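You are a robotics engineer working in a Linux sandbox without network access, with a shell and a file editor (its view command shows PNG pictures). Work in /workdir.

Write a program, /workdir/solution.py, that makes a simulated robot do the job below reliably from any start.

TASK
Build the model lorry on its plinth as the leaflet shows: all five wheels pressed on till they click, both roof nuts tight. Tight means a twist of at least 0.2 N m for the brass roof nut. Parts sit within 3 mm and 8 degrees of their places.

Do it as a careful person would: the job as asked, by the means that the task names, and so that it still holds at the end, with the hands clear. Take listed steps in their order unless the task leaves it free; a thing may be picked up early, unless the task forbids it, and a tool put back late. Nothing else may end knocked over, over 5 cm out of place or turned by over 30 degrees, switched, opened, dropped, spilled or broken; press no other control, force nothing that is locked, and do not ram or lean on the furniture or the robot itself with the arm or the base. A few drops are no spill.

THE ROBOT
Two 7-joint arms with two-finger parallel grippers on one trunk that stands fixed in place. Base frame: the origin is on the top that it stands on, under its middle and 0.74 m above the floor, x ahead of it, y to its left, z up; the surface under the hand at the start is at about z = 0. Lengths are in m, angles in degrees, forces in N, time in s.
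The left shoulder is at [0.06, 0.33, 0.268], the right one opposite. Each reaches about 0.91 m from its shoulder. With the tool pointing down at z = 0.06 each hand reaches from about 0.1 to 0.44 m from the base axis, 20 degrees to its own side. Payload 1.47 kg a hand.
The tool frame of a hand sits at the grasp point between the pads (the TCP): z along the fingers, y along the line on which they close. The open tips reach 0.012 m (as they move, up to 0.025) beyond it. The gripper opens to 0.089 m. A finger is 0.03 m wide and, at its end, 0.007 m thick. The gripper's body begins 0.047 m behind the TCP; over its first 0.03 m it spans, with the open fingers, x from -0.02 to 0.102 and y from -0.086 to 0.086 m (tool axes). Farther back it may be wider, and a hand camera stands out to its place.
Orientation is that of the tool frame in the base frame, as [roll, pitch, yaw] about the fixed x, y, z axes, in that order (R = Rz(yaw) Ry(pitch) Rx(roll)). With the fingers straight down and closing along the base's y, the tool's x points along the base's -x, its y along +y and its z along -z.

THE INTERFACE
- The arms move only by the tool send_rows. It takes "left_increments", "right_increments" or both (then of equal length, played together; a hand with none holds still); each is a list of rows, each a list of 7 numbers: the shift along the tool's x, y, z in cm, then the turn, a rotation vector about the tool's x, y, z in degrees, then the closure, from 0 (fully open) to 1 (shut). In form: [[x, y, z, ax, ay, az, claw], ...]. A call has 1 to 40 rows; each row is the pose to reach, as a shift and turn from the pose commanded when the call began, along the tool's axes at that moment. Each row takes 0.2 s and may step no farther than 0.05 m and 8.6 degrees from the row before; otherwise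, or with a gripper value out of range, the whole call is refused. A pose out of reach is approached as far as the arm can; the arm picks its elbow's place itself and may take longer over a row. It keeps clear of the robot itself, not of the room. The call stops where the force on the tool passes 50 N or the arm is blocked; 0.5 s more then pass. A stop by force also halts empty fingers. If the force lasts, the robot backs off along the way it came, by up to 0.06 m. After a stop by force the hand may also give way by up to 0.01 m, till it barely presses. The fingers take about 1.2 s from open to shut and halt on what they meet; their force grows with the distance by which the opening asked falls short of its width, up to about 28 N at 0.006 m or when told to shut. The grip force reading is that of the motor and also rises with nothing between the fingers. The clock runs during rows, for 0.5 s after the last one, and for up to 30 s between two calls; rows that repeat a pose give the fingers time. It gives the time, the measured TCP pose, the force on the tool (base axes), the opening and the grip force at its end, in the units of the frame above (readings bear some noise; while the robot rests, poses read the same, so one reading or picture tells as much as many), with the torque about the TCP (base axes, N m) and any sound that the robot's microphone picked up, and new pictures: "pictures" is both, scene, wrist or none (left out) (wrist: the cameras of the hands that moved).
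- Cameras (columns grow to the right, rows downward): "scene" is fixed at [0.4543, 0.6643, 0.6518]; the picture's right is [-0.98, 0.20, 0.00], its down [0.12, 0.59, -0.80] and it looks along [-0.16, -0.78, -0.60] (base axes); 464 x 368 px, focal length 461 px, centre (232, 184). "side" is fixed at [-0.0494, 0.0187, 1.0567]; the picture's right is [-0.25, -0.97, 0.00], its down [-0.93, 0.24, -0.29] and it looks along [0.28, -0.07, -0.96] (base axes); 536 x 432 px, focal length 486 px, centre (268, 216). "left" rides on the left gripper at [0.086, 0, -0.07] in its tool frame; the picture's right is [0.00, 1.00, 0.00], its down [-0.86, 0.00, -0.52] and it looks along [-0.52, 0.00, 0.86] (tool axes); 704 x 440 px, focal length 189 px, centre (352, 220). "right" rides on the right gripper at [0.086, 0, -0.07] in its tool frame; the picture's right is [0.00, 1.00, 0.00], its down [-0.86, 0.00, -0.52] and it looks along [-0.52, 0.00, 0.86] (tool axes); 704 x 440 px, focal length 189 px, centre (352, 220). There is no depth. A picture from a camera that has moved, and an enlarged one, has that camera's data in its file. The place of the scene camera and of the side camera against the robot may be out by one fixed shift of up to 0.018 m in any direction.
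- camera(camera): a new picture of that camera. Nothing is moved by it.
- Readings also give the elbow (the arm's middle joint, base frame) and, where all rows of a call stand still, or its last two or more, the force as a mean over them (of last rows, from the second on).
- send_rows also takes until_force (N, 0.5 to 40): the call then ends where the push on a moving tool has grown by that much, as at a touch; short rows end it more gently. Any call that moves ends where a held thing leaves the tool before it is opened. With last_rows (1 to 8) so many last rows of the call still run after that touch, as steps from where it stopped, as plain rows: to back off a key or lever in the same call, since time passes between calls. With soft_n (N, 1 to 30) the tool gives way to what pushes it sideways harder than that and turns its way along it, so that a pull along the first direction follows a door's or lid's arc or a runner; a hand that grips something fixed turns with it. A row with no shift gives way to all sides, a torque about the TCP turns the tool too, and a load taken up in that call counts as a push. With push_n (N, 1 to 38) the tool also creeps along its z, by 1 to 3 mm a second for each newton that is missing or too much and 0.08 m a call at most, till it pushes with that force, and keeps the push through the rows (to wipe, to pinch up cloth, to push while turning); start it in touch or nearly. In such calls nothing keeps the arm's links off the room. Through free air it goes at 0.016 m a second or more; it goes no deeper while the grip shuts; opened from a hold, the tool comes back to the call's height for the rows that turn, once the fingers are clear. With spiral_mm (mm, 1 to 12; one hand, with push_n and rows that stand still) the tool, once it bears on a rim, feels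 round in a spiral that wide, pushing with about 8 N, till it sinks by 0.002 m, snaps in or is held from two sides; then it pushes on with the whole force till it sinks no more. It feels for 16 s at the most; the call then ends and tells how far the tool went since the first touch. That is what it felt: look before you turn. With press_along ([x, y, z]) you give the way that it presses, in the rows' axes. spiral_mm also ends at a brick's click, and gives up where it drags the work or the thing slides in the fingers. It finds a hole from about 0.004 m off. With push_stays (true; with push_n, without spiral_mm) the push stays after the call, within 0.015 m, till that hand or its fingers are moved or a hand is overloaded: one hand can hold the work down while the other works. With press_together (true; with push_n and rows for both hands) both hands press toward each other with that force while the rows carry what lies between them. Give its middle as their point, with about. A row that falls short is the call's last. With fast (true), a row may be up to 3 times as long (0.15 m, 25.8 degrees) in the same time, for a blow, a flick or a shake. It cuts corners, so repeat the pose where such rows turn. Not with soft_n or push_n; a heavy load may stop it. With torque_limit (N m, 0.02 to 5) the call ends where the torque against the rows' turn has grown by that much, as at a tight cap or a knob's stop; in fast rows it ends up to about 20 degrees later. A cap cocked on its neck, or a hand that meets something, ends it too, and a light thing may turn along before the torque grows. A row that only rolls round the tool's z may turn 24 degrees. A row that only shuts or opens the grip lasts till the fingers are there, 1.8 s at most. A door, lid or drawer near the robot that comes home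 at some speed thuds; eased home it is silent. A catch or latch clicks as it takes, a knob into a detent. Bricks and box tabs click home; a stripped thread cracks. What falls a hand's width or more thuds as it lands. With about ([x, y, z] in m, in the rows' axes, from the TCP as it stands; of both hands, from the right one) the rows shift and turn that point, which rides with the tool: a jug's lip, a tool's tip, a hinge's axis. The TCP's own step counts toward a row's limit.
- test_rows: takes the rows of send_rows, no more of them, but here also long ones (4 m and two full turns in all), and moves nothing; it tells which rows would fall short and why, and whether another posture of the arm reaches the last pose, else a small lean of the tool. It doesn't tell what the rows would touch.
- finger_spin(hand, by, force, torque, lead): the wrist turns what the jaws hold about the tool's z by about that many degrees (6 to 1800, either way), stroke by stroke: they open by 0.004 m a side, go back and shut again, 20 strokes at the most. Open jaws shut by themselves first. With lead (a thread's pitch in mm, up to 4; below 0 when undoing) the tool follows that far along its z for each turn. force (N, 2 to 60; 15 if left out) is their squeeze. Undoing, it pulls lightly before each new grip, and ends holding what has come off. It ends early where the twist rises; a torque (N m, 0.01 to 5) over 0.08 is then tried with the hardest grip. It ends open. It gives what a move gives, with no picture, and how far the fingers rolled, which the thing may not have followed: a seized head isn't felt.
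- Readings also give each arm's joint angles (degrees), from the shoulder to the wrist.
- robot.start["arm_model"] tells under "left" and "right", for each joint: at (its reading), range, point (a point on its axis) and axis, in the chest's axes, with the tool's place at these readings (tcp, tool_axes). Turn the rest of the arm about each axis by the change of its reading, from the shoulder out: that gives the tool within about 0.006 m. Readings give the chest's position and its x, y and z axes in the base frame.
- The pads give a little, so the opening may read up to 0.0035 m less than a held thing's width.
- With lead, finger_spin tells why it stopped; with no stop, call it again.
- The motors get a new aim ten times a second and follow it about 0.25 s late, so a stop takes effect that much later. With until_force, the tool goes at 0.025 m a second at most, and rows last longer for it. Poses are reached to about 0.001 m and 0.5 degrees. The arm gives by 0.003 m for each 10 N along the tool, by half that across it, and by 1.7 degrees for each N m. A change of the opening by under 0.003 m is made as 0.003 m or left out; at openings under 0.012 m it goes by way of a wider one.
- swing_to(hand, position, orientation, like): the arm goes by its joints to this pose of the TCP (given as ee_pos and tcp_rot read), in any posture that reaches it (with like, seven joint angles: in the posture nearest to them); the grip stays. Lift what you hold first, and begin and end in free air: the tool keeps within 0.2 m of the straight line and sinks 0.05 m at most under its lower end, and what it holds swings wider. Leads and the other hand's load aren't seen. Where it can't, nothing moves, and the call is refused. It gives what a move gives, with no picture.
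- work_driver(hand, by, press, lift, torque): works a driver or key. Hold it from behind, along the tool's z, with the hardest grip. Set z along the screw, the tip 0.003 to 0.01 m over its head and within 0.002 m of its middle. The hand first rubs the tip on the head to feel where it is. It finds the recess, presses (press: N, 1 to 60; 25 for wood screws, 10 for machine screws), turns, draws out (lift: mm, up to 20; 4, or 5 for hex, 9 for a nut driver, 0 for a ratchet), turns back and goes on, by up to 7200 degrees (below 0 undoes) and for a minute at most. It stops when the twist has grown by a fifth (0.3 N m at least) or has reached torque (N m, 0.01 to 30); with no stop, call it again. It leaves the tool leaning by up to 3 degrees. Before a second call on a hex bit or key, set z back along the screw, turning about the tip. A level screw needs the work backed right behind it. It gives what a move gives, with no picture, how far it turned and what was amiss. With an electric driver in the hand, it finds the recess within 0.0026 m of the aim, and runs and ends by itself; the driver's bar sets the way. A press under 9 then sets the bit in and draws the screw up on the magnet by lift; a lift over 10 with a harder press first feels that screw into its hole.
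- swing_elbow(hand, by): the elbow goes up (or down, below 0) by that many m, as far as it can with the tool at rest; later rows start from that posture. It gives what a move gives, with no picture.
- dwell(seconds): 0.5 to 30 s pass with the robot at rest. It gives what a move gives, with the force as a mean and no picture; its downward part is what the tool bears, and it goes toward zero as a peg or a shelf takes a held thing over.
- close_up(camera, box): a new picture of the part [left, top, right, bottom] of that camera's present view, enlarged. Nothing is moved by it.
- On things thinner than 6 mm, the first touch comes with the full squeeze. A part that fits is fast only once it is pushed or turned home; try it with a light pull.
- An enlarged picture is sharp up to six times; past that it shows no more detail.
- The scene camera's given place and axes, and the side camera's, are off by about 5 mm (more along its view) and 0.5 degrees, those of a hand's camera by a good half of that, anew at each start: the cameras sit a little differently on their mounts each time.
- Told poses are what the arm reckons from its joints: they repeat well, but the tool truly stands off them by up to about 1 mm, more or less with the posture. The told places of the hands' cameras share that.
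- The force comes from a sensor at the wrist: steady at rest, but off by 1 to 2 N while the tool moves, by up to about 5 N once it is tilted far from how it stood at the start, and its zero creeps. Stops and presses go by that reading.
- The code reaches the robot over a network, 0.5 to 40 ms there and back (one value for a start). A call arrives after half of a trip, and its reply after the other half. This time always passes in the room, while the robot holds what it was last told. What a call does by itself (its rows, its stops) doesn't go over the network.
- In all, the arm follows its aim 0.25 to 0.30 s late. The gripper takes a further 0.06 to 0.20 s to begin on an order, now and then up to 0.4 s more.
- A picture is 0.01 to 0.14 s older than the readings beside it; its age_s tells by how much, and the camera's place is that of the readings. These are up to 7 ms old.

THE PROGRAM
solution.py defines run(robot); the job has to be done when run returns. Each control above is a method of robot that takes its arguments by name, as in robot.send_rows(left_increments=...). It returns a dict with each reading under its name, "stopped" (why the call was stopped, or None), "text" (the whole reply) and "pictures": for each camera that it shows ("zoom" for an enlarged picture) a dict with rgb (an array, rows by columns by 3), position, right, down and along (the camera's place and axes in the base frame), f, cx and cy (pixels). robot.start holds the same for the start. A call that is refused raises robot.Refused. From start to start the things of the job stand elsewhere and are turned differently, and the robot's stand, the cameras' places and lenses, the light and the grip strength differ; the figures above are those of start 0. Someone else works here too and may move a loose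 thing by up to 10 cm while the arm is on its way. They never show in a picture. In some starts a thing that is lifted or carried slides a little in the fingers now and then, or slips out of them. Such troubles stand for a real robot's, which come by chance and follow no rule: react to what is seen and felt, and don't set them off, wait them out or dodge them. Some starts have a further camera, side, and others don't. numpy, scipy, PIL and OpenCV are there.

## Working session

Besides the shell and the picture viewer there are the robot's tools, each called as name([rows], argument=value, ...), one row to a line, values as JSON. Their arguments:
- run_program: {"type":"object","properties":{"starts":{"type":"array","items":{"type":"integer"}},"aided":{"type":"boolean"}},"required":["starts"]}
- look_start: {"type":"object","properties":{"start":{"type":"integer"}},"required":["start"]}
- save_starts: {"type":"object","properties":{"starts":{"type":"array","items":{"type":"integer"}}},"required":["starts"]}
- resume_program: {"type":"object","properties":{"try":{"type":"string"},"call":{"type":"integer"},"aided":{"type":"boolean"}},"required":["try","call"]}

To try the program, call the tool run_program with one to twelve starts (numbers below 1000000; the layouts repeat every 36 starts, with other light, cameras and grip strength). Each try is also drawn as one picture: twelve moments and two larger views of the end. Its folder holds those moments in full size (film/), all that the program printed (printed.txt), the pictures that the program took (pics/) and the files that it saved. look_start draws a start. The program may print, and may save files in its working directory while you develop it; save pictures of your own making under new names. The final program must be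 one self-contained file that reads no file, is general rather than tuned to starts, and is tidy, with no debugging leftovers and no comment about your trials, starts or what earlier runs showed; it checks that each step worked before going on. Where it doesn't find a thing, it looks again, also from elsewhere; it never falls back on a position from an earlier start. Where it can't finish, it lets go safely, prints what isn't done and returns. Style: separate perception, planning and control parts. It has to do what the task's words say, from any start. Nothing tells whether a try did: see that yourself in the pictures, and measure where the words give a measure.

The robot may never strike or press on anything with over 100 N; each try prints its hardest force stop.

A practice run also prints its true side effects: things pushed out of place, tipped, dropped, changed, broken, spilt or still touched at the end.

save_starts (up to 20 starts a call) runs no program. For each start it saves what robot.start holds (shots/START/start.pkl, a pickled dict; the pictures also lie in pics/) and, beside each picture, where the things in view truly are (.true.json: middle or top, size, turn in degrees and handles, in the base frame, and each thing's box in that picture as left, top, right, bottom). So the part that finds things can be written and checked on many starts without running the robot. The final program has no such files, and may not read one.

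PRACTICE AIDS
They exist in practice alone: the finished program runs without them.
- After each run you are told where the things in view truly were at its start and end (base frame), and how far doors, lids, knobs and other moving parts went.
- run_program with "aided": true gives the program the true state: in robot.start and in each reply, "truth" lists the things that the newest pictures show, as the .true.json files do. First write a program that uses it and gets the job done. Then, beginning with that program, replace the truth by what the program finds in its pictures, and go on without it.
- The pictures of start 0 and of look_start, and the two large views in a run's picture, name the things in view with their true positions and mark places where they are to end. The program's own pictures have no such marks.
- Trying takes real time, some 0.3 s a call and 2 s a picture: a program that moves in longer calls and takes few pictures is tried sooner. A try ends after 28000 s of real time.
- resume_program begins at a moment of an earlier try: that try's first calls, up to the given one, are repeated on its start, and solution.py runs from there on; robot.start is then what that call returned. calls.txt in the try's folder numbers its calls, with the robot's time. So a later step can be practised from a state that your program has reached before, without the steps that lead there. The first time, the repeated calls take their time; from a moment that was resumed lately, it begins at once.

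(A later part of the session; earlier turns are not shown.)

```bash
cd /workdir; cat src/d3_planner.py
```

```text
TAKING_PLAY = 5 * MM
LEAVING_PLAY = 3.5 * MM
SQUEEZE_LEEWAY = 6 * MM
NUT_WIDTH = 24.2 * MM
NUT_OPENING = 35 * MM


def opened(width, play):
    """The opening that leaves so much play on each side of a width; the gripper has no small ones."""
    return min(max(width + 2 * play, 13 * MM), FULL_OPENING)


def footprint(points):
    return cv2.convexHull(points[:, :2].astype(np.float32))


@lru_cache(maxsize=None)
def holds_cleanly(kind, grasp):
    """Whether nothing but the pads touches the part."""
    return draw_hand(grasp.width + MM).distance(carry(inverse(grasp.tool), kind.shape.surface)) > -0.1 * MM


class Berth:
    """A part as it lies, or as it is to be set down in a place, and the ways in which a hand can attend to it there."""

    def __init__(self, reach, part, place=None):
        self.reach, self.part, self.place = reach, part, place
        self.threaded = bool(place and place.threaded)
        where = reach.bench.where(place, 0 if self.threaded else place.short * MM) if place else part.pose
        self.poses = where @ part.kind.twins
        self.others = reach.bench.surface(carry(where, part.kind.shape.middle), part.family)
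        if place and not place.way[2]:
            outside = reach.bench.where(place, (place.entry + 7) * MM)
            self.others = np.vstack([self.others, self.others + where[:3, 3] - outside[:3, 3]])
        moved = inverse(part.pose) if part.load else None
        self.all = skyline(np.vstack([self.others, carry(where, part.kind.shape.surface)] + [
            carry(where @ moved @ thing.pose, thing.kind.shape.surface) for thing in part.family[1:]]))
        self.others = skyline(self.others)
        self.uprightness = part.kind.uprightness(where)
        self.out_of_reach = set()
        self._crowding, self._stands = {}, {}

    def awkwardness(self, grasps):
        """For each grasp and each twin, the cost of how far the hand leans and of how low its camera looks from."""
        tools = np.array([grasp.tool for grasp in grasps])
        rising = np.einsum("tj,njk->ntk", self.poses[:, 2, :3], tools[:, :3, :3])
        lean, camera = np.arccos(np.clip(-rising[..., 2], -1, 1)), rising @ CAMERA[:3, 3]
        lowest = (rising @ HAND_CORNERS.T).min(-1) + tools[:, :, 3] @ self.poses[:, 2].T
        allowed = (lean < 62 * DEG) & (lowest > 0) & ((camera > -0.015) | bool(self.place and self.place.rough))
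        if self.threaded:
            allowed &= (lean < 2 * DEG) & (np.abs(tools[:, :2, 3]).max(1, keepdims=True) < 0.1 * MM)
        if self.place and not self.place.way[2]:
            allowed &= np.abs(tools[:, 2:3, 1]) < 0.5
        return np.where(allowed, 0.15 * (lean / (15 * DEG)) ** 1.3 + 15 * np.maximum(0.066 - camera, 0), np.inf)

    def tools(self, grasp):
        """The tool poses at which the hand has room for a grasp, each with its cost, the least awkward first."""
        costs = self.awkwardness([grasp])[0]
        wide = opened(grasp.width, LEAVING_PLAY if self.place else TAKING_PLAY)
        for twin in np.argsort(costs)[:np.count_nonzero(costs < costs.min() + 0.5)]:
            tool = self.poses[twin] @ grasp.tool
            if (grasp, twin) not in self._crowding:
                cost = crowding(tool, wide, self.all)
                self._crowding[grasp, twin] = cost if cost == np.inf else max(cost, crowding(tool, grasp.width, self.others))
            if self._crowding[grasp, twin] < np.inf:
                yield tool, costs[twin] + self._crowding[grasp, twin]

    def stands(self, arm, wrist, grasps):
        """The best stand for each of those grasps that have one."""
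        known = self._stands.setdefault((arm, wrist), {})
        asked = [(grasp, tool, cost) for grasp in grasps if grasp not in known for tool, cost in self.tools(grasp)]
        found = {grasp: [] for grasp in grasps if grasp not in known}
        for (grasp, _, cost), stand in zip(asked, self.reach.stands(arm, wrist, [tool for _, tool, _ in asked])):
            if stand:
                stand.cost += cost
                found[grasp].append(stand)
        known.update({grasp: cheapest(with_sweeps(all_round) if self.threaded else all_round)
                      for grasp, all_round in found.items()})
        return {grasp: known[grasp] for grasp in grasps if known[grasp]}


def shortlist(*berths, bearable=np.isfinite):
    """The grasps for which the hand has room at all of some berths, with their costs: the best first, a few of a family."""
    kind, listed = berths[0].part.kind, Counter()
    bounds = [grasp.flaw for grasp in kind.grasps] + sum(berth.awkwardness(kind.grasps).min(1) for berth in berths)
    queue = sorted((bounds[index], index, False) for index in np.flatnonzero(bounds < np.inf))
    while queue and bearable(queue[0][0]):
        cost, index, checked = heapq.heappop(queue)
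        grasp = kind.grasps[index]
        if listed[grasp.family] == 2 or grasp.family in berths[0].out_of_reach:
            continue
        if checked:
            listed[grasp.family] += 1
            yield cost, grasp
        elif all(any(berth.tools(grasp)) for berth in berths) and holds_cleanly(kind, grasp):
            cost = grasp.flaw + sum(next(berth.tools(grasp))[1] for berth in berths)
            heapq.heappush(queue, (cost, index, True))


@dataclass(eq=False)
class Move:
    """One hand takes a part with a grasp, at a stand, and sets it down in a place."""
    part: Thing
    grasp: Grasp
    stand: Stand
    place: Place
    cost: float


@dataclass(eq=False)
class Drag:
    """One hand sets its shut fingertips on a part, from a stand, and draws it some way over the table."""
    part: Thing
    stand: Stand
    way: np.ndarray


class Planner:
    """Chooses which part is brought how, and where a hand has to stand to make it fast."""

    def __init__(self, bench, reach):
        self.bench = bench
        self.reach = reach

    def transfer(self, first, second, limit=np.inf):
        """The best way for one hand from one berth to another. The first berth is the one asked first."""
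        best, ranked = None, shortlist(first, second, bearable=lambda cost: cost < limit)
        sizes = itertools.chain([2], itertools.repeat(8))
        while chunk := list(itertools.islice(ranked, next(sizes))):
            unreached = {grasp.family for cost, grasp in chunk if limit == np.inf}
            for surcharge, arm, wrist in self.reach.modes():
                here = first.stands(arm, wrist, [grasp for cost, grasp in chunk if cost + surcharge < limit])
                unreached -= {grasp.family for grasp in here}
                for grasp, stand in second.stands(arm, wrist, list(here)).items():
                    cost = surcharge + grasp.flaw + here[grasp].cost + stand.cost
                    if cost < limit:
                        best, limit = Move(first.part, grasp, here[grasp], second.place, cost), cost - 0.05
            first.out_of_reach |= unreached
        return best

    def next_move(self, parts, place):
        """The move that brings one of some parts to a place, or else to where it can be taken up better."""
        pairs = [(Berth(self.reach, part), Berth(self.reach, part, place)) for part in parts]
        upright = [(start, goal) for start, goal in pairs if start.uprightness > 0.9]
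        best = None
        for start, goal in upright:
            if not best or best.cost > 0.9:
                best = self.transfer(start, goal, best.cost if best else np.inf) or best
        for start, goal in upright:
            if not best or best.cost > 3:
                best = cheapest([best, self.relay(start, goal)])
        for start, goal in pairs:
            if (start, goal) not in upright:
                best = best or self.righting(start) or self.transfer(start, goal) or self.shuffling(start)
        return best

    def relay(self, start, goal):
        """A move to a stop from which the goal can be gained."""
        part, moves = start.part, []
        for move, between in self._stopovers(start, [*self.slots(part), *self.stops(part, part.kind.rests[:1])]):
            if onward := self.transfer(goal, between):
                moves.append(replace(move, cost=move.cost + 1 + onward.cost))
            if len(moves) == 3:
                break
        return cheapest(moves)

    def righting(self, start):
        """A move that leaves a fallen part in a slot, or nearer to upright.

        Where the hand cannot turn so far, or the table is in its way, the part is left to tip or fall the last bit.
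        """
        part, kind = start.part, start.part.kind
        better = [rest for rest in kind.rests if kind.uprightness(rest) > start.uprightness + 0.3]
        tips = kind.tips if better else []
        for stops in (self.slots(part), *(self.stops(part, [rest]) for rest in better),
                      self.stops(part, tips, fall=1), self.stops(part, tips + better, fall=11)):
            if best := cheapest(move for move, _ in itertools.islice(self._stopovers(start, stops), 4)):
                return best
        return None

    def shuffling(self, start):
        """A move that lays a fallen part elsewhere and turned otherwise, so that it can be righted."""
        stopovers = self._stopovers(start, self.stops(start.part, start.part.kind.rests))
        return next((move for move, between in itertools.islice(stopovers, 24) if self.righting(between)), None)

    def _stopovers(self, start, stops):
        """The moves from a berth to those of some stops that can be reached, each with the berth that it leads to."""
        for stop in stops:
            between = Berth(self.reach, start.part, stop)
            if move := self.transfer(start, between):
                yield move, between

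    def slots(self, part):
        """The empty slots in the racks that a part fits."""
        return (slot for slot in SLOTS if slot.kind is part.kind and self.bench.bearer(slot) in self.bench.placed
                and not self.bench.occupant(slot))

    def stops(self, part, rests, reserved=(), fall=0):
        """Places on open spots of the table where a part can be put down for a while, or let fall (mm)."""
        kind, spots = part.kind, self.open_spots(part, reserved)
        for rest in rests:
            yaws = np.arange(0, 360 / (kind.turns if abs(rest[2, 2]) > 0.9 else 1), 45) * DEG
            for spot, yaw in itertools.product(spots, yaws):
                where = pose(spot, turn(Z, yaw)) @ shifted(rest, -carry(rest, kind.shape.middle) * [1, 1, 0])
                yield Place(kind, None, where[:3, 3] / MM, 3 + fall, where[:3, :3], short=fall)

    def open_spots(self, part, reserved, count=4):
        """A few spots, well apart and off any reserved ground, with room for a part and easy for both arms to reach."""
        radius = part.kind.shape.radius
        spots = self.bench.room.open_spots(radius + 0.02)
        taken = [*reserved, *(footprint(thing.corners) for thing in self.bench.standing if thing is not part)]
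        room = -np.array([max(cv2.pointPolygonTest(each, spot[:2], True) for each in taken) for spot in spots]) - radius
        from_feet = np.linalg.norm(spots[:, None] - FEET, axis=-1)
        costs = (from_feet[:, 1:].max(1) - 6 * np.minimum(room, 0.07) - 3 * np.minimum(from_feet.min(1), 0.26))
        chosen = []
        for index in np.argsort(costs):
            if room[index] > 0.025 and all(np.linalg.norm(spots[index] - spot) > 0.09 for spot in chosen):
                chosen.append(spots[index])
        return chosen[:count]

    def putting(self, arm, place):
        """The stand at which an arm can set down in a place what it holds."""
        return Berth(self.reach, arm.held, place).stands(arm, arm.wrist, [arm.grasp]).get(arm.grasp)

    def stowing(self, arm):
        """Places where an arm can be rid of what it holds: a slot, a steady rest, or at worst just as it is held."""
        part = arm.held
        for stops in (self.slots(part), self.stops(part, [*part.kind.rests, part.kind.resting(part.pose[:3, :3])])):
            yield from itertools.islice((stop for stop in stops if self.putting(arm, stop)), 1)

    def squeezing(self, step):
        """A stand a little outside that with one fingertip on a wheel's hub and the other behind the deck's pins."""
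        side, chassis = step.way[1], self.bench.chassis
        tilt = turn(X, -side * 21 * DEG)
        hub = np.array([step.spot[0], side * 49, AXLE_LEVEL - 5.5]) * MM
        middle = hub + tilt @ [0, -side * 0.0285, tip_reach(0.056)] + SQUEEZE_LEEWAY * step.way
        tools = [chassis.pose @ pose(middle, tilt @ hand_down(yaw)) for yaw in (0, np.pi)]
        return self.reach.best_stand(tools, FULL_OPENING, self.bench.surface(tools[0][:3, 3], chassis.family))

    def _all_round(self, step, height):
        spot = self.bench.where(step, height)[:3, 3]
        return [pose(spot, hand_down(yaw)) for yaw in np.arange(0, 360, 15) * DEG]

    def pressing(self, step):
        """A stand with the shut fingertips a little above the steering wheel."""
        tools = self._all_round(step, 12.5 * MM + tip_reach(0))
        return self.reach.best_stand(tools, 0, self.bench.surface(tools[0][:3, 3]))

    def screwing(self, step):
        """A stand with the fingers round a nut, well off the roof."""
        tools = self._all_round(step, 6 * MM + tip_reach(NUT_WIDTH))
        return self.reach.best_stand(tools, NUT_OPENING, np.zeros((0, 3)), turning=True)


class Arranger:
    """Plans the moves that make room for the arms: the chassis or a rack is shifted, or a part is put aside."""

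    def __init__(self, bench, reach, planner):
        self.bench = bench
        self.reach = reach
        self.planner = planner

    def better_site(self, steps):
        """The next move toward having the chassis, shifted as little as will do, where the arms can see to some steps.

        None if it stands well as it is, or if no such site is near.
        """
        chassis, steps = self.bench.chassis, list(steps)
        if self._workable(steps):
            return None
        span = np.arange(-7, 8) * 0.02
        for site, swept, blockers in self._sites(chassis, itertools.product(span, span, np.arange(-4, 5) * 15 * DEG)):
            away = dict.fromkeys(blockers)
            with self.bench.supposing({chassis: site, **away}):
                workable = self._workable(steps)
            with self.bench.supposing(away):
                slide = workable and self._sliding(chassis, site)
            if slide and (move := self._removal(blockers, swept) if blockers else slide):
                return move
        return None

    def _workable(self, steps):
        """Whether all of some steps are in easy reach. One that is not is put first, to be asked first next time."""
        hard = next((step for step in steps if not self._in_easy_reach(step)), None)
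        steps.sort(key=lambda step: step is not hard)
        return hard is None

    def _in_easy_reach(self, step):
        on_bed = next(each for each in LEAFLET if each.kind is BED).pose() if step.bearer is BED else np.eye(4)
        where = on_bed @ step.pose()
        direct = Place(step.kind, CHASSIS, where[:3, 3] / MM, step.entry, where[:3, :3], step.way, step.short)
        if step.kind is WHEEL and not ((stand := self.planner.squeezing(step)) and stand.cost < 1.6):
            return False
        berth = Berth(self.reach, Thing(step.kind), direct)
        ranked = list(itertools.islice(shortlist(berth), 6))
        grasps = [grasp for cost, grasp in ranked if cost < min(ranked[0][0] + 0.12, 1.0)]
        return any(stand.cost < 1.5 for _, arm, wrist in self.reach.modes() if not wrist
                   for stand in berth.stands(arm, wrist, grasps).values())

    def effort(self, part):
        """The least cost at which a hand can take a part where it lies."""
        berth = Berth(self.reach, part)
        grasps = [grasp for _, grasp in itertools.islice(shortlist(berth), 30)]
        return min((surcharge + grasp.flaw + stand.cost for surcharge, arm, wrist in self.reach.modes()
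                    for grasp, stand in berth.stands(arm, wrist, grasps).items()), default=np.inf)

    def towing(self, rack):
        """A move that draws a rack a little aside, if that makes it much easier to take what it holds."""
        def hardest(site):
            with self.bench.supposing({rack: site}):
                return max(map(self.effort, rack.load), default=0)

        shifts = [(*(0.038 * turn(Z, bearing) @ X)[:2], yaw) for bearing in np.arange(8) * 45 * DEG
                  for yaw in (0, 20 * DEG, -20 * DEG)]
        limit = min(hardest(rack.pose) - 0.8, 9)
        sites = [(hardest(site), site) for site, _, blockers in self._sites(rack, shifts) if limit > 1 and not blockers]
        moves = (self._sliding(rack, site) for cost, site in sorted(sites, key=lambda each: each[0]) if cost < limit)
        return next(filter(None, moves), None)

    def clearing(self, part):
        """A move that takes away a neighbour which keeps the hands from a part."""
        near = sorted((thing for thing in self.bench.standing if thing is not part and thing.kind not in BASES),
                      key=lambda thing: np.linalg.norm(thing.middle - part.middle))[:4]
        for count in range(1, 5) if self.effort(part) == np.inf else ():
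            for group in itertools.combinations(near, count):
                with self.bench.supposing(dict.fromkeys(group)):
                    helps = self.effort(part) < np.inf
                if helps and (move := self._removal(group, footprint(cuboid(part.middle, 0.1)))):
                    return move
        return None

    def dragging(self, part):
        """The way to draw a part that no hand can take a little into the open."""
        others = [footprint(thing.corners) for thing in self.bench.standing if thing is not part]
        top = np.r_[carry(part.pose, part.kind.shape.balance)[:2], part.corners[:, 2].max() + 4 * MM]

        def room(spot):
            return min(-max(cv2.pointPolygonTest(each, spot[:2], True) for each in others), 0.07, spot[0] - 0.02,
                       np.linalg.norm(spot - FEET, axis=1).min() - 0.12, self.bench.room.clearance(spot[None])[0] - 0.04)

        def touching(axes):
            corners = draw_hand(0).corners @ axes.T
            return pose(top - corners[corners[:, 2] < corners[:, 2].min() + 0.1 * MM].mean(0), axes)

        bearings = np.arange(0, 360, 20) * DEG
        way = max((0.045 * turn(Z, bearing) @ X for bearing in bearings), key=lambda way: room(top + way / 3) + room(top + way))
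        top = top + 0.6 * ((part.corners - top) @ unit(way)).max() * unit(way)
        for lean in np.array([0, -20, 20, -40, -55]) * DEG:
            tools = [touching(hand_down(yaw, lean)) for yaw in bearings]
            if stand := self.reach.best_stand(tools, 0, self.bench.surface(top)):
                return Drag(part, stand, way)
        return None

    def tidying(self, parts, step):
        """A move that takes one of some loose parts off the lorry or from beside it: to a step's place, or else away."""
        chassis = self.bench.chassis
        ground = footprint(np.vstack([chassis.corners + offset for offset in cuboid(0, 15 * MM)]))
        strays = [part for part in parts if part.root is chassis
                  or part.stray and cv2.intersectConvexConvex(ground, footprint(part.corners))[0] > 0]
        fitting = [part for part in strays if part.kind is step.kind]
        return self.planner.next_move(fitting, step) or self._removal(strays, ground)

    def _removal(self, parts, reserved):
        """A move that puts one of some parts on an open spot, off some reserved ground: upright, or else as it lies."""
        for part in parts:
            start = Berth(self.reach, part)
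            for rest in (part.kind.rests[0], part.kind.resting(part.pose[:3, :3])):
                for stop in itertools.islice(self.planner.stops(part, [rest], [reserved]), 12):
                    if move := self.planner.transfer(start, Berth(self.reach, part, stop)):
                        return move
        return None

    def _sites(self, thing, shifts):
        """Of some shifts and turns of a thing, those that only loose parts hinder, the least troublesome first.

        For each: the site, the ground that is swept on the way there, and those parts.
        """
        home, sole = thing.pose, thing.kind.shape.surface[::7]
        sole = sole[sole[:, 2] < sole[:, 2].min() + MM]
        others = {other: footprint(other.corners) for other in self.bench.standing if other is not thing}

        def room(site):
            spots = carry(site, sole)
            return min(np.linalg.norm(spots[:, None] - FEET, axis=-1).min() - 0.063, spots[:, 0].min() - 0.05,
                       self.bench.room.clearance(spots + 0.01 * Z).min())

        found = []
        for x, y, yaw in shifts:
            way = [pose(home[:3, 3] + [share * x, share * y, 0], turn(Z, share * yaw) @ home[:3, :3]) for share in (0, 0.5, 1)]
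            swept = footprint(np.vstack([carry(site, thing.kind.shape.corners) + offset
                                         for site, margin in zip(way, (0, 5, 12)) for offset in cuboid(0, margin * MM)]))
            blockers = [other for other, ground in others.items() if cv2.intersectConvexConvex(swept, ground)[0] > 0]
            if all(other.kind not in BASES for other in blockers) and min(map(room, way[1:])) > min(room(home), 0.012):
                found.append((np.hypot(np.hypot(x, y), 0.1 * yaw) + 0.04 * len(blockers), way[-1], swept, blockers))
        return [each[1:] for each in sorted(found, key=lambda each: each[0])]

    def _sliding(self, thing, site):
        """A move of the chassis or a rack that the hand can make without leaving the table."""
        place = Place(thing.kind, None, site[:3, 3] / MM, 0, site[:3, :3])
        start, goal = Berth(self.reach, thing), Berth(self.reach, thing, place)
        for _, grasp in itertools.islice(shortlist(start, goal), 12):
            for _, arm, wrist in self.reach.modes():
                here, there = (berth.stands(arm, wrist, [grasp]).get(grasp) for berth in (start, goal))
                if here and there and grasp.flaw < 0.5 and np.abs(here.above - there.above).max() < 100 * DEG:
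                    return Move(thing, grasp, here, place, here.cost + there.cost)
        return None
```

```bash
cd /workdir; cat src/d2_reach.py src/d1_kinematics.py
```

```text
def skyline(points, cell=1.5 * MM):
    """The highest of the points over each spot."""
    points = points[np.argsort(-points[:, 2])]
    return points[np.unique(np.floor(points[:, :2] / cell) @ [1e4, 1], return_index=True)[1]]


def crowding(tool, opening, points):
    """The cost of bringing the hand straight down among some points: none with room to spare, infinite with none."""
    hand, back = draw_hand(round(opening, 4), with_camera=True), inverse(tool)
    corners = carry(tool, hand.corners).reshape(-1, 8, 3)
    lowest = corners[..., 2].min()
    if lowest < 1.3 * MM:
        return np.inf
    low, high = corners.min(1).T[..., None] - 4 * MM, corners.max(1).T[..., None] + 4 * MM
    x, y, z = np.ascontiguousarray(points.T)
    near = ((z > low[2]) & (x > low[0]) & (x < high[0]) & (y > low[1]) & (y < high[1])).any(0)
    local, below = carry(back, points[near]), carry(back, tool[:3, 3] - 100 * Z)
    for skin, cost in ((3 * MM, 0.0), (1.3 * MM, 0.18)):
        if not len(local) or not len(local := local[hand.hides(local, below, -skin)]):
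            return cost + 0.1 * (lowest < 2.4 * MM)
    return np.inf


@dataclass(eq=False)
class Stand:
    """An arm's way to a tool pose: from a gate at travel level to a hover, and straight down from there.

    above is the posture at the gate; sweep is how far the hand can roll on, once it is there.
    """
    arm: "Arm"
    tool: np.ndarray
    hover: np.ndarray
    gate: np.ndarray
    above: np.ndarray
    cost: float
    sweep: float = 0.0


def cheapest(options):
    return min(filter(None, options), key=lambda option: option.cost, default=None)


def with_sweeps(stands):
    """Of one arm's stands all round an upright axis, those from which the hand can roll on for long."""
    kept = []
    for stand in stands:
        alike = [other.above[6] for other in stands if np.abs(other.above - stand.above)[:6].max() < 3 * DEG]
        for ahead in sorted(np.subtract(alike, stand.above[6])):
            if 0 < ahead - stand.sweep < 20 * DEG:
                stand.sweep = ahead
        if stand.sweep > 130 * DEG:
            stand.cost += 0.5 * max(290 * DEG - stand.sweep, 0)
            kept.append(stand)
    return kept


class Reach:
    """Finds postures that keep an arm clear of the room and of the rest of the robot."""

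    JOINT_ROOM = 4 * DEG
    CLEARANCE = 4 * MM
    RETREATS = (0.0, 0.06, 0.12)

    def __init__(self, bench, arms):
        self.bench = bench
        self.arms = arms
        self.shunned = []
        self.barred = []
        self.slack = 0.0

    def other(self, arm):
        return next(each for each in self.arms if each is not arm)

    def modes(self):
        """Each arm with each way of turning its wrist, and what it costs to take to that."""
        return sorted(((0.15 * rank + 0.6 * abs(wrist), arm, wrist) for rank, arm in enumerate(self.arms)
                       for wrist in Chain.STYLES), key=lambda mode: mode[0])

    def clearance(self, arm, postures, other_posture=Chain.PARKED):
        """How far the arm keeps, in each posture, from the room and from the rest of the robot."""
        other = self.other(arm).chain
        centres, radii, inboard = arm.chain.balls(postures)
        other_centres, other_radii, _ = other.balls(other_posture[None])
        body = np.vstack([POLE_BALLS, other.column, np.c_[other_centres[0], other_radii]])
        gaps = self.bench.room.clearance(centres) - radii
        for balls, first in ((body, 0), (arm.chain.column, inboard)):
            apart = np.linalg.norm(centres[:, first:, None] - balls[:, :3], axis=-1) - balls[:, 3]
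            gaps[:, first:] = np.minimum(gaps[:, first:], apart.min(-1) - radii[first:])
        return gaps.min(1)

    def _strain(self, arm, paths, style):
        """For each path of tool poses, the posture at its end and how near to its limits the arm comes on it."""
        postures, room = arm.chain.solve(np.reshape(paths, (-1, 4, 4)), style)
        clearance = self.clearance(arm, postures).reshape(len(paths), -1).min(1)
        postures, room = postures.reshape(len(paths), -1, 7), room.reshape(len(paths), -1).min(1)
        sound = (room > self.JOINT_ROOM) & (clearance > self.CLEARANCE - self.slack) & (np.ptp(postures[..., 6], axis=1) < 2)
        strain = 0.7 * (1 - np.clip(room / (20 * DEG), 0, 1)) + 1 - np.minimum(clearance / 0.04, 1)
        return postures[:, -1], np.where(sound, strain, np.inf)

    def _approach(self, tool, retreat):
        """The poses from a hover up to a gate that lies so far back from the nearest of the robot's feet."""
        away = min(((tool[:3, 3] - foot) * [1, 1, 0] for foot in FEET), key=np.linalg.norm)
        lift = HOVER
        if retreat and tool[2, 3] < 0.05:
            lift = min(self.bench.surface(tool[:3, 3], within=0.08)[:, 2].max(initial=0) + 8 * MM, HOVER)
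        hover = raised(tool, min(tool[2, 3] + lift, TRAVEL_LEVEL))
        gate = shifted(raised(tool, TRAVEL_LEVEL), retreat * unit(away))
        return hover, (hover + gate) / 2, gate

    def _passes(self, midway):
        return crowding(shifted(midway, -0.04 * Z), 0.06, self.bench.surface(midway[:3, 3])) < np.inf

    def stands(self, arm, wrist, tools):
        """For each of some tool poses the arm's best stand, or None."""
        found = [None] * len(tools)
        in_range = [index for index, tool in enumerate(tools) if np.linalg.norm(tool[:3, 3] - arm.chain.foot) < 0.92]
        for rank, style in enumerate(Chain.STYLES[wrist]):
            wanted = [index for index in in_range if not found[index] or found[index].cost > 0.7]
            low = dict(zip(wanted, self._strain(arm, [tools[index] for index in wanted], style)[1])) if wanted else {}
            for retreat in self.RETREATS:
                paths = {index: self._approach(tools[index], retreat) for index in low if low[index] < np.inf}
                if not paths:
                    break
                for index, above, strain in zip(paths, *self._strain(arm, list(paths.values()), style)):
                    sound = strain < np.inf and Chain.wrist(above) == wrist and not self._is_barred(arm, above)
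                    if sound and (not retreat or self._passes(paths[index][1])):
                        cost = max(strain, low.pop(index)) + 0.2 * bool(rank) + 2 * retreat
                        stand = Stand(arm, tools[index], *paths[index][::2], above, cost)
                        found[index] = cheapest([found[index], stand])
        for stand in filter(None, found):
            stand.cost += self._misgiving(stand) + 0.02 * abs(stand.above[6] - arm.posture[6])
        return found

    def _is_barred(self, arm, above):
        """Whether the arm has found no way to a gate, or down from it, in much the same posture."""
        return any(bad.arm is arm and np.abs(bad.above - above).max() < 15 * DEG for bad in self.barred)

    def _misgiving(self, stand):
        """What speaks against a stand because others have led nowhere with the arm, or with the hand, held much alike."""
        def arm_alike(bad, joints):
            return bad.arm is stand.arm and np.abs(bad.above - stand.above)[:joints].max() < 25 * DEG

        def hand_alike(bad):
            return np.abs((bad.tool * stand.tool).sum(0)[1:3]).min() > 0.9 and gap(bad.tool, stand.tool)[0] < 0.03

        return (sum(0.7 * arm_alike(bad, 7) + 0.4 * hand_alike(bad) for bad in self.shunned)
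                + sum(0.6 * arm_alike(bad, 6) for bad in self.barred))

    def best_stand(self, tools, opening, points, turning=False, modes=None):
        """The best stand of either arm at any of some tool poses, with the hand coming down among some points."""
        fitting = [(tool, cost) for tool in tools if (cost := crowding(tool, opening, points)) < np.inf]
        best = None
        for surcharge, arm, wrist in modes or self.modes():
            if not best or surcharge < best.cost:
                stands = self.stands(arm, wrist, [tool for tool, _ in fitting])
                for stand, (_, cost) in zip(stands, fitting):
                    if stand:
                        stand.cost += cost + surcharge
                stands = list(filter(None, stands))
                best = cheapest([best, *(with_sweeps(stands) if turning else stands)])
        return best

    def lookouts(self, spot):
        """Stands from which a hand's camera has a spot of the table and its surroundings in view."""
        for arm in self._watchers(spot):
            x, y, _ = spot - arm.chain.foot
            bearing = np.arctan2(y, x)
            above = arm.chain.foot + np.clip(np.hypot(x, y), 0.24, 0.55) * turn(Z, bearing) @ X
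            yaws = bearing + (-1 if arm.posture[6] > 0 else 1) * np.array([90, 0, -90]) * DEG
            yield from self._aloft(arm, [pose(above, hand_down(yaw)) for yaw in yaws])

    def vantages(self, spots, outward):
        """Stands with a hand's camera right above one of some spots, looking back against a direction."""
        yaws = np.arctan2(outward[1], outward[0]) + np.array([0, 70, -70]) * DEG
        for spot, arm in itertools.product(spots, self._watchers(spots[0])):
            yield from self._aloft(arm, [pose(spot, hand_down(yaw)) @ pose(-CAMERA[:3, 3]) for yaw in yaws])

    def _watchers(self, spot):
        return sorted(self.arms, key=lambda arm: 0.3 * bool(arm.held) + abs(np.linalg.norm(spot - arm.chain.foot) - 0.35))

    def _aloft(self, arm, tools):
        return filter(None, self.stands(arm, arm.wrist, [raised(tool, LOOKOUT_LEVEL) for tool in tools]))


class Router:
    """Finds ways through free air from an arm's present posture to a goal."""

    # What a route has to keep from all round it and from the table: as a rule, and where there is no other way.
    MARGINS = ((0.02, 0.17), (0.011, 0.17), (0.005, 0.15))

    def __init__(self, reach, arm, goal):
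        self.reach, self.arm, self.chain = reach, arm, arm.chain
        self.ends = np.array([arm.posture, goal])
        self.at_ends = self._figures(self.ends)

    def routes(self):
        """Lists of postures to swing to in turn: the short and usual ones first, the tight ones last."""
        for margins, ways in itertools.product(self.MARGINS, (self._usual, self._detours)):
            chains = [np.array([self.ends[0], *vias, self.ends[1]]) for vias in ways(margins)]
            for chain in sorted(chains, key=lambda chain: (np.abs(np.diff(chain, axis=0)).max(1) + 0.3).sum())[:300]:
                if self._passable(chain, margins):
                    yield [leg for first, last in zip(chain, chain[1:]) for leg in self._legs(first, last)]

    def _usual(self, _margins):
        """Ways by lifting the hand, or by drawing it in, at either end."""
        def ways_out(posture):
            tool, tucked = self.chain.forward(posture[None])[0][0], self.chain.tucked(posture)
            style = posture / DEG, Chain.STYLES[Chain.wrist(posture)][0][1]
            lifted, room = self.chain.solve([raised(tool, LOOKOUT_LEVEL)], style)
            ways = [[], [tucked], [np.r_[tucked[:6], 0]]]
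            return ways + ([[lifted[0]], [lifted[0], tucked]] if room[0] > 0 else [])

        return [out + back[::-1] for out, back in itertools.product(*map(ways_out, self.ends))]

    def _detours(self, margins):
        """Ways by one or two postures drawn at random, with a load kept about as upright as it is at the ends."""
        random, anchors = np.random.default_rng(0), [*self.ends, *map(self.chain.tucked, self.ends)]
        vias = random.dirichlet([0.4] * 4, 3000) @ anchors + random.normal(0, 22 * DEG, (3000, 7))
        vias = np.clip(vias, self.chain.limits[0] + 6 * DEG, self.chain.limits[1] - 6 * DEG)
        if self.arm.held:
            rising = self.chain.forward(np.vstack([self.ends, vias]))[0][:, 2, 2]
            vias = vias[rising[2:] < max(*rising[:2], -0.87)]
        vias = vias[self._free(vias, margins)][:200]
        out, back = ([via for via in vias if self._passable([end, via], margins)][:60] for end in self.ends)
        return [[first] if (first == last).all() else [first, last] for first in out for last in back]

    def _figures(self, postures):
        """How far the arm keeps from all round it, and from the table."""
        centres, radii, _ = self.chain.balls(postures)
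        return self.reach.clearance(self.arm, postures, self.reach.other(self.arm).posture), (centres[..., 2] - radii).min(1)

    def _free(self, postures, margins):
        """Which postures keep the margins. Near an end that does not keep them, less will do."""
        clearance, lowest = self._figures(postures)
        apart = np.abs(postures[:, None] - self.ends).max(2)
        needed = (self.at_ends[0] - 2 * MM + 10 * MM * apart / (40 * DEG)).min(1)
        return (clearance > np.minimum(needed, margins[0])) & (lowest > min(margins[1], self.at_ends[1].min() - 5 * MM))

    def _passable(self, chain, margins):
        return self._free(np.vstack([np.linspace(first, last, 4 + int(np.abs(last - first).max() / (4 * DEG)))
                                     for first, last in zip(chain, chain[1:])]), margins).all()

    def _legs(self, first, last):
        """A move by the joints, cut into pieces in which the tool keeps near to a straight line and a load goes gently."""
        places = self.chain.forward(np.linspace(first, last, 9))[0][:, :3, 3]
        gentle = not self.arm.held or np.linalg.norm(places[-1] - places[0]) < 0.15
        if gentle and np.linalg.norm(places - np.linspace(places[0], places[-1], 9), axis=1).max() < 0.12:
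            return [last]
        return self._legs(first, (first + last) / 2) + self._legs((first + last) / 2, last)


# ======================================================================================
# Planning
# ======================================================================================

TRAVEL_LEVEL = 0.21
LOOKOUT_LEVEL = 0.34
HOVER = 0.055


class Chain:
    """An arm's chain of joints, for whole arrays of postures at once.

    The arms are mirror images. The rolling joints of one are counted the other way here, so that postures read alike.
    """

    # Ways to hold the arm, by how the wrist is turned: each a typical posture and the joint that stays as it is there.
    # The elbow out to a side gets round obstacles and the wrist's stop; the wrist turned over gets nearer to the foot.
    STYLES = {0: tuple(((0, -10 - abs(swing) / 4, swing, 115, 0, 75, 0), 2) for swing in (0, 40, -40)),
              1: (((0, -10, 0, 135, 163, -50, 0), 4),), -1: (((0, -10, 0, 135, -163, -50, 0), 4),)}
    TUCKED = {0: (0, -28, 0, 122, 0, 86), 1: (62, -24, -44, 122, 163, -77), -1: (-62, -24, 44, 122, -163, -77)}
    PARKED = np.array([0, -30, 0, 80, 0, 60, 0]) * DEG
    STRETCHED_ELBOW = 30 * DEG

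    def __init__(self, start, side):
        model = start["arm_model"][side]
        chest = np.array(start["chest position"])
        self.senses = np.where(np.arange(7) % 2, 1, np.sign(model["axis"][0][2]))
        self.zero = np.array(model["at"]) * DEG * self.senses
        self.limits = np.sort(np.array(model["range"]).T * DEG * self.senses, 0)
        self.limits[0, 3] = self.STRETCHED_ELBOW
        self.points = np.array(model["point"]) + chest
        self.axes = unit(np.array(model["axis"])) * self.senses[:, None]
        self.crosses = np.cross(np.eye(3), self.axes[:, None])
        self.tool = pose(np.array(model["tcp"]) + chest, straighten(np.transpose(model["tool_axes"])))
        self.foot = self.points[0] * [1, 1, 0]
        self.column = np.array([(*self.foot[:2], level, radius) for level, radius in (
            (0, 0.066), (0.04, 0.06), (0.08, 0.06), (0.12, 0.062), (0.17, 0.085), (0.22, 0.103), (0.28, 0.11))])

    def forward(self, postures):
        """The tool's poses, and the points and axes of the joints."""
        rotations, shifts = np.tile(np.eye(3), (len(postures), 1, 1)), np.zeros((len(postures), 3))
        points, axes = [], []
        angles, crosses = (postures - self.zero).T[..., None, None], self.crosses[:, None]
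        turns = np.eye(3) + np.sin(angles) * crosses + (1 - np.cos(angles)) * (crosses @ crosses)
        for point, axis, turned in zip(self.points, self.axes, turns):
            points.append(rotations @ point + shifts)
            axes.append(rotations @ axis)
            rotations = rotations @ turned
            shifts = points[-1] - rotations @ point
        frames = np.tile(np.eye(4), (len(postures), 1, 1))
        frames[:, :3, :3], frames[:, :3, 3] = rotations, shifts
        return frames @ self.tool, np.stack(points, 1), np.stack(axes, 1)

    def solve(self, tools, style):
        """Postures in one style for tool poses, and how far each keeps from the joints' limits."""
        tools = np.asarray(tools)
        postures = np.tile(np.multiply(style[0], DEG), (len(tools), 1))
        seeds = self.forward(postures)[0]
        have, want = (where[:, :2, 3] - self.foot[:2] for where in (seeds, tools))
        postures[:, 0] = wrap(np.arctan2(want[:, 1], want[:, 0]) - np.arctan2(have[:, 1], have[:, 0]))
        seeds, _, axes = self.forward(postures)
        roll = Rotation.from_matrix(tools[:, :3, :3] @ seeds[:, :3, :3].transpose(0, 2, 1)).as_rotvec()
        postures[:, 6] = (roll * axes[:, 6]).sum(1)
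        free = np.arange(7) != style[1]
        for _ in range(25):
            reached, points, axes = self.forward(postures)
            turns = Rotation.from_matrix(tools[:, :3, :3] @ reached[:, :3, :3].transpose(0, 2, 1)).as_rotvec()
            misses = np.c_[tools[:, :3, 3] - reached[:, :3, 3], turns]
            if np.abs(misses).max() < 1e-5:
                break
            slopes = np.concatenate([np.cross(axes, reached[:, None, :3, 3] - points), axes], 2)[:, free]
            steps = np.linalg.solve(slopes @ slopes.transpose(0, 2, 1) + 1e-5 * np.eye(6), slopes @ misses[..., None])
            postures[:, free] += steps[..., 0] / np.maximum(1, np.abs(steps).max(1) / 0.35)
        postures[:, 6] = wrap(postures[:, 6])
        room = np.minimum(postures - self.limits[0], self.limits[1] - postures).min(1)
        return postures, np.where(np.abs(misses).max(1) < 1e-4, room, -np.inf)

    @staticmethod
    def wrist(posture):
        """Which way the wrist is turned over, if at all. That cannot change while the hand carries something."""
        return int(np.sign(posture[4])) if abs(posture[4]) > 130 * DEG else 0

    def tucked(self, posture):
        """The hand drawn in and up on its present bearing, with its roll kept."""
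        x, y, _ = self.forward(posture[None])[0][0, :3, 3] - self.foot
        return np.r_[np.multiply(self.TUCKED[self.wrist(posture)], DEG), posture[6]] + np.arctan2(y, x) * np.eye(7)[0]

    def parked(self, posture, loaded):
        """Up and out of the way; with a load the hand stays the way up that it is."""
        return np.r_[np.multiply(self.TUCKED[self.wrist(posture)], DEG) if loaded else self.PARKED[:6],
                     np.clip(posture[6], -2.5, 2.5)]

    def balls(self, postures):
        """Balls that cover the moving arm: their centres for each posture, their radii, and how many lie inboard."""
        tools, points, axes = self.forward(postures)
        upper = [points[:, 0] + share * (points[:, 2] - points[:, 0]) for share in (0.35, 0.7)]
        elbow = [points[:, 3] + aside * axes[:, 3] for aside in (-0.065, 0, 0.065)]
        fore = [points[:, 4] - back * axes[:, 4] for back in (0.28, 0.21, 0.14, 0.07, 0)]
        hand = HAND_BALLS[:, :3] @ tools[:, :3, :3].transpose(0, 2, 1) + tools[:, None, :3, 3]
        radii = np.r_[0.07, 0.06, 0.068, 0.08, 0.068, 0.055, 0.05, 0.045, 0.045, 0.05, HAND_BALLS[:, 3]]
        return np.concatenate([np.stack(upper + elbow + fore, 1), hand], 1), radii, 8
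```

```bash
cd /workdir; cat runs/040_start313/log.txt | cut -c1-220 | tail -80; ls runs/040_start313 runs/040_start313/film; cat runs/040_start313/printed.txt | tail; cat exp/why.py; cat dev_tools.py
```

```text
97     grip 43.5 (43.3) 26.2
98   put right lean 0 [ 53  -8   0 128   0  59 146] cost 0.03 ret 0.00 sweep 0
104     measure wheel s 0.75 m 0.000 c 0.32 [-0.   0.2  0.5  0.3 -0.  -0.1] 
104     measure chassis s 0.82 m 0.000 c 0.81 [ 0.2  1.  -0.   0.2 -0.1  0. ] 
107     measure wheel s 0.71 m 0.000 c 0.36 [-0.   0.   0.  -0.1  0.   0. ] 
107     measure chassis s 0.80 m 0.000 c 0.84 [-0.3 -0.4 -0.1  0.1 -0.  -0.1] 
110     measure wheel s 0.74 m 0.000 c 0.38 [ 0.  0. -0. -0.  0. -0.] 
110     measure chassis s 0.77 m 0.000 c 0.79 [ 0.2 -0.5  0.1 -0.1  0.1  0.1] 
110     out 8.4 aside 0.3 turn 0.2 F [ 0.2  0.  -0.7] 
112     measure wheel s 0.73 m 0.000 c 0.38 [ 0.  -0.1  0.   0.1 -0.   0. ] 
112     measure chassis s 0.79 m 0.000 c 0.83 [-0.2  0.   0.1 -0.1 -0.  -0.1] 
112     out 5.4 aside 0.3 turn 0.3 F [0.  0.3 0. ] 
115     measure chassis s 0.69 m 0.000 c 0.79 [ 0.2 -0.2  0.2  0.3  0.1  0.1] 
115     measure wheel s 0.70 m 0.000 c 0.41 [ 0.2  0.2 -0.6 -0.5  0.  -0.6] 
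115   released out 5.1 aside 0.8 turn 0.6
115   put left lean 21 [-56  -1   0 120  12  79 -58] cost 0.15 ret 0.00 sweep 0
125     measure chassis s 0.62 m 0.000 c 0.75 [ 0.4 -0.4 -0.2  0.1  0.  -0.2] 
129    ! send_rows None snap
130   squeezed 54.7 1 [-0.2  2.   1.6]
133     measure chassis s 0.66 m 0.000 c 0.76 [ 0.  -0.2  0.1 -0.2  0.   0.1] 
133     measure wheel s 0.55 m 0.000 c 0.40 [ 0.4 -0.1  0.4  0.3 -0.  -0.3] 
133   released out 0.1 aside 0.6 turn 0.5
133 STEP 2 wheel clock 193.9 real 466
133   plan wheel [271. 238.  26.] to chassis w 43.3 tip [ 0. -8. -8.] total 0.91 right lean 0 [70 27  0 84  0 69 69] cost 0.03 ret 0.00 sweep 0
144     measure wheel rack s 0.62 m 0.000 c 0.97 [-0.3  0.3  0.3  0.7 -0.2 -0.1] 
144     measure wheel s 0.65 m 0.000 c 0.35 [ 0.3 -0.1  0.4 -0.   0.1  0.2] 
147     grip 43.5 (43.3) 25.6
148   put right lean 0 [ 77   2   0 118   0  60 169] cost 0.54 ret 0.00 sweep 0
153     measure wheel s 0.77 m 0.000 c 0.34 [-0.  -0.1 -0.2  0.  -0.   0. ] 
153     measure chassis s 0.86 m 0.000 c 0.73 [-0.7  0.5 -0.   0.1 -0.  -0. ] 
156     measure wheel s 0.66 m 0.000 c 0.40 [ 0.   0.1 -0.1 -0.1  0.   0.1] 
156     measure chassis s 0.76 m 0.000 c 0.79 [ 0.3  0.1  0.  -0.1 -0.   0. ] 
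159     measure wheel s 0.57 m 0.000 c 0.43 [ 0.  -0.1 -0.  -0.   0.  -0. ] 
159     measure chassis s 0.78 m 0.000 c 0.71 [-0.2 -0.1 -0.2  0.   0.  -0. ] 
159     out 9.4 aside 0.4 turn 0.1 F [ 0.3  0.2 -0.6] 
161     measure wheel s 0.56 m 0.000 c 0.51 [-0.  0. -0. -0.  0.  0.] 
161     measure chassis s 0.76 m 0.000 c 0.72 [-0.   0.1  0.1  0.  -0.   0. ] 
161     out 6.0 aside 0.1 turn 0.0 F [ 0.3  0.7 -1.3] 
164     measure chassis s 0.55 m 0.000 c 0.74 [ 0.2  0.   0.1 -0.7 -0.5  0. ] 
164     measure wheel s 0.62 m 0.000 c 0.42 [-0.  -0.   0.1  0.7 -0.   1.2] 
164   released out 6.0 aside 0.2 turn 1.3
164   put right lean 21 [78 15  0 99 -3 87 82] cost 0.72 ret 0.00 sweep 0
171     measure chassis s 0.72 m 0.000 c 0.87 [-0.3 -0.1 -0.9 -0.1  0.2  0. ] 
175    ! send_rows None snap
176   squeezed 54.5 1 [-0.2 -1.9  0.4]
179     measure chassis s 0.78 m 0.000 c 0.81 [ 0.3  0.   0.9  0.1 -0.2 -0. ] 
179     measure wheel s 0.72 m 0.000 c 0.49 [ 0.4  0.1  0.5 -0.1  0.   0.1] 
179   released out 0.1 aside 0.6 turn 0.1
179 STEP 3 wheel clock 252.9 real 565
179   plan wheel [223. 314.  26.] to chassis w 43.3 tip [ 0. -8.  8.] total 1.86 right lean 0 [70 48  0 50  0 82 69] cost 0.94 ret 0.06 sweep 0
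186     measure wheel rack s 0.59 m 0.000 c 0.95 [ 0.4  0.1 -0.1  0.2 -0.2  0.4] 
186     measure wheel s 0.62 m 0.000 c 0.36 [ 0.   0.   0.1 -0.   0.3 -0.2] 
189     grip 43.5 (43.3) 27.1
190   put right lean 0 [ 74 -19   0 139   0  60 166] cost 0.70 ret 0.00 sweep 0
197     measure wheel s 0.76 m 0.000 c 0.36 [-0.   0.1  0.   0.2 -0.  -0.1] 
197     measure chassis s 0.79 m 0.000 c 0.72 [-0.1  0.2  0.2  0.1 -0.  -0.1] 
200     measure wheel s 0.69 m 0.000 c 0.37 [-0.  -0.   0.   0.  -0.   0.1] 
200     measure chassis s 0.80 m 0.000 c 0.83 [-0.3  0.2 -0.2  0.2  0.1  0.2] 
203     measure wheel s 0.68 m 0.000 c 0.42 [-0.   0.  -0.  -0.   0.   0.1] 
203     measure chassis s 0.83 m 0.000 c 0.84 [-0.1  0.1 -0.4  0.   0.1  0. ] 
203     out 9.2 aside 0.5 turn 0.2 F [ 0.8 -0.4 -0.7] 
205     measure wheel s 0.70 m 0.000 c 0.41 [ 0.  -0.  -0.  -0.1  0.   0. ] 
205     measure chassis s 0.81 m 0.000 c 0.84 [ 0.1 -0.2  0.5 -0.2 -0.1 -0.2] 
205     out 5.2 aside 0.6 turn 0.2 F [-0.3 -0.2 -0.5] 
208     measure chassis s 0.62 m 0.000 c 0.86 [-0.  -0.6 -0.1  0.3  0.1  0.3] 
208     measure wheel s 0.60 m 0.000 c 0.41 [ 0.1 -0.1 -0.1 -0.2  0.  -0.4] 
208   released out 5.3 aside 0.6 turn 0.4
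208   put left lean 21 [-75 -14   0 133   6  81 -75] cost 0.16 ret 0.00 sweep 0
218     measure chassis s 0.62 m 0.000 c 0.81 [ 0.6 -0.6  0.6  0.1 -0.2 -0.3] 
222    ! send_rows None snap
223   squeezed 54.7 1 [0.4 1.2 0.8]
226     measure chassis s 0.68 m 0.000 c 0.72 [-0.1  0.3 -0.4 -0.1  0.   0. ] 
226     measure wheel s 0.54 m 0.000 c 0.47 [ 0.3 -0.1  0.2  0.3 -0.  -0.2] 
226   released out 0.1 aside 0.4 turn 0.4
226 STEP 4 clockwork unit clock 317.4 real 673
226 SETBACK no clockwork unit can be brought to its place
226 SETBACK no clockwork unit can be brought to its place
226 SETBACK no clockwork unit can be brought to its place
226 SETBACK no clockwork unit can be brought to its place
229 END real 746 cpu 92 fitted 4
runs/040_start313:
calls.txt
film
film.png
first.pkl
log.txt
pics
printed.txt
solution.py
states.pkl
views.pkl

runs/040_start313/film:
00_0s.png
01_19s.png
02_45s.png
03_74s.png
04_94s.png
05_111s.png
06_141s.png
07_167s.png
08_201s.png
09_237s.png
10_294s.png
11_353s.png
At the clockwork unit: no clockwork unit can be brought to its place.
At the clockwork unit: no clockwork unit can be brought to its place.
At the clockwork unit: no clockwork unit can be brought to its place.
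At the clockwork unit: no clockwork unit can be brought to its place.
Not done: clockwork unit, radiator, bonnet, steering wheel, seat, load bed, tailboard, sideboard, sideboard, roof, nut, nut.
"""why.py run kind index step : why a part cannot be brought"""
from lab import *
import dev_tools as D
from exp.feas import short
def get(a): return D.from_truth(int(a)) if a.isdigit() else D.builder(a,34 if a=='018_start0' else 'end')
def why(b,part,step,n=8):
    A,B=Berth(b.reach,part),Berth(b.reach,part,step)
    print('part at',part.middle,'from feet',np.linalg.norm((part.middle-FEET)[:,:2],axis=1),'place',b.bench.where(step)[:3,3])
    for name,bs in (('start',(A,)),('goal',(B,)),('both',(A,B))):
        print(name)
        for c,g in itertools.islice(shortlist(*bs),n):
            row=[]
            for be in bs:
                row.append('|')
                for _,arm,w in b.reach.modes():
                    s=be.stands(arm,w,[g]).get(g); row.append('%s:%.1f'%(short(s),s.cost) if s else '-')
            print('  %.2f flaw %.2f w %.0f'%(c,g.flaw,g.width/MM),g.tool[:3,2].round(2),(carry(g.tool,tip_reach(g.width)*Z)/MM).round(),*row)
def parts_of(b,arm,postures):
    R=b.reach; other=R.other(arm).chain; c,r,inb=arm.chain.balls(postures)
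    room=(b.bench.room.clearance(c)-r)
    own=(np.linalg.norm(c[:,inb:,None]-arm.chain.column[:,:3],axis=-1)-arm.chain.column[:,3]).min(-1)-r[inb:]
    body=np.vstack([POLE_BALLS,other.column]); oth=(np.linalg.norm(c[:,:,None]-body[:,:3],axis=-1)-body[:,3]).min(-1)-r
    return room.min(1),own.min(1),oth.min(1),room.argmin(1),own.argmin(1)+inb
def best_margins(b,A,gs):
    for g in gs:
        tools=[t for t,_ in A.tools(g)]
        print('grasp',g.tool[:3,2].round(2),g.tool[:3,0].round(2),len(tools))
        for _,arm,w in b.reach.modes():
            for si,style in enumerate(Chain.STYLES[w]):
                best=None
                for ret in Reach.RETREATS:
                    P=np.array([[t,*b.reach._approach(t,ret)] for t in tools]); q,room=arm.chain.solve(P.reshape(-1,4,4),style); m=parts_of(b,arm,q)
                    sc=np.min([room*.06,*m[:3]],0).reshape(-1,4); i=sc.min(1).argmax(); j=4*i+sc[i].argmin()
                    if best is None or sc.min(1).max()>best[0]: best=(sc.min(1).max(),ret,j%4,room[j]/DEG,[x[j] for x in m],q[j])
                if best[0]>-.05: print('   ',arm.side,w,si,'ret',best[1],'at',best[2],'joint %.0f'%best[3],'room/own/other',(np.array(best[4][:3])/MM).round(),best[4][3:],(best[5]/DEG).round())
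if __name__=='__main__':
    b=get(sys.argv[1]); b.bench.level(); k=int(sys.argv[2]); step=LEAFLET[k]; parts=b.bench.all(step.kind); part=parts[int(sys.argv[3]) if len(sys.argv)>3 else 0]
    for s in LEAFLET[:k]:
        p=[t for t in b.bench.all(s.kind) if t not in b.fitted.values() and t is not part][0]; p.put(s.pose(),b.bench.bearer(s)); b.fitted[s]=p
    why(b,part,step)
from lab import *
OLD=[0,1,6,10,11,12,13,14,15,16,17,18,2,3,4,5,7,8,9,19,20]   # new index -> index in states of runs <= 027
def states(run):
    S=pickle.load(open(glob.glob(f'/workdir/runs/{run}/**/states.pkl',recursive=True)[0],'rb'))
    if int(run[:3])<=27:
        for d in S.values(): convert(d)
    return S
def convert(d):
    T=[d['things'][i] for i in OLD]
    d['things']=[(m@pose(rotation=ON_EDGE) if 12<=k<16 else m,None if i is None else OLD.index(i)) for k,(m,i) in enumerate(T)]
    d['fitted']={s:OLD.index(t) for s,t in d['fitted'].items()}
    return d
def bench(d,palms=None):
    b=Bench(); T=b.things+(palms or [Thing(Kind('hand',Shape(),'dark')) for _ in range(2)])
    for t,(place,i) in zip(T,d['things']): t.put(place,None if i is None else T[i])
    if 'heights' in d: b.room.heights=d['heights'].astype(float); b.room.plain=d.get('plain',d['heights']==0)
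    return b
def builder(run,key='end'):
    class R:
        start=pickle.load(open(glob.glob(f'/workdir/runs/{run}/**/first.pkl',recursive=True)[0],'rb'))
    b=Builder(R); d=states(run)[key]
    T=b.bench.things+[a.palm for a in b.arms]
    for t,(place,i) in zip(T,d['things']): t.put(place,None if i is None else T[i])
    b.fitted.update({LEAFLET[s]:T[t] for s,t in d['fitted'].items()})
    b.bench.room.heights=d['heights'].astype(float); b.bench.room.plain=d.get('plain',d['heights']==0)
    if os.path.exists(f'/tmp/room_{run}.pkl'): b.bench.room.heights,b.bench.room.plain=pickle.load(open(f'/tmp/room_{run}.pkl','rb'))
    b.bench.room.settle()
    for a in b.arms: a.__dict__.update(d['arms'][a.side])
    for t,(seen,haunts) in zip(T,d.get('lore',[])): t.last_seen,t.haunts=seen,[(m,None if i is None else T[i]) for m,i in haunts]
    for a in b.arms if 'more' in d else []:
        s,g=d['more'][a.side]; a.stand,a.grasp=s and Stand(a,*s),g and Grasp(*g)
    b.arms.sort(key=lambda a:a.side!=d['first'])
    return b
def from_truth(i):
    class R: start=start(i)
    b=Builder(R); t=truth(i); B=b.bench
    def get(n): return [x for x in t if n in x['name']]
    def put(kind,c,yaw,k=0):
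        th=B.all(kind)[k]; Rm=turn(Z,yaw*DEG); m=Rm@kind.shape.middle; th.put(pose([c[0]-m[0],c[1]-m[1],0],Rm)@kind.rests[0])
    for n,kind in (('chassis',CHASSIS),('clockwork',CLOCKWORK),('bonnet',BONNET),('radiator',RADIATOR),('seat',SEAT),('cab roof',ROOF),('bed',BED),('steering',STEERING_WHEEL),('nut',NUT)):
        x=get(n)[0]; put(kind,x['centre'],x['yaw'])
    w=get('lorry wheel'); put(WHEEL_RACK,np.mean([x['centre'] for x in w],0),w[0]['yaw'])
    s=get('board'); c=np.mean([x['centre'] for x in s],0); d=np.subtract(get('tailboard')[0]['centre'],c); put(BOARD_RACK,c,np.arctan2(d[1],d[0])/DEG-90)
    P=np.vstack([carry(x.pose,x.kind.shape.corners) for x in B.placed]); lo,hi=P.min(0)-.12,P.max(0)+.12; S=B.room.spots
    B.room.heights[(S[...,0]<hi[0])&(S[...,1]>min(lo[1],-.5))&(S[...,1]<max(hi[1],.5))]=0; B.room.heights[S[...,0]<.9]*=(np.abs(S[...,1])>1.1)[S[...,0]<.9]; B.room.plain=B.room.heights==0; B.room.settle()
    return b
```

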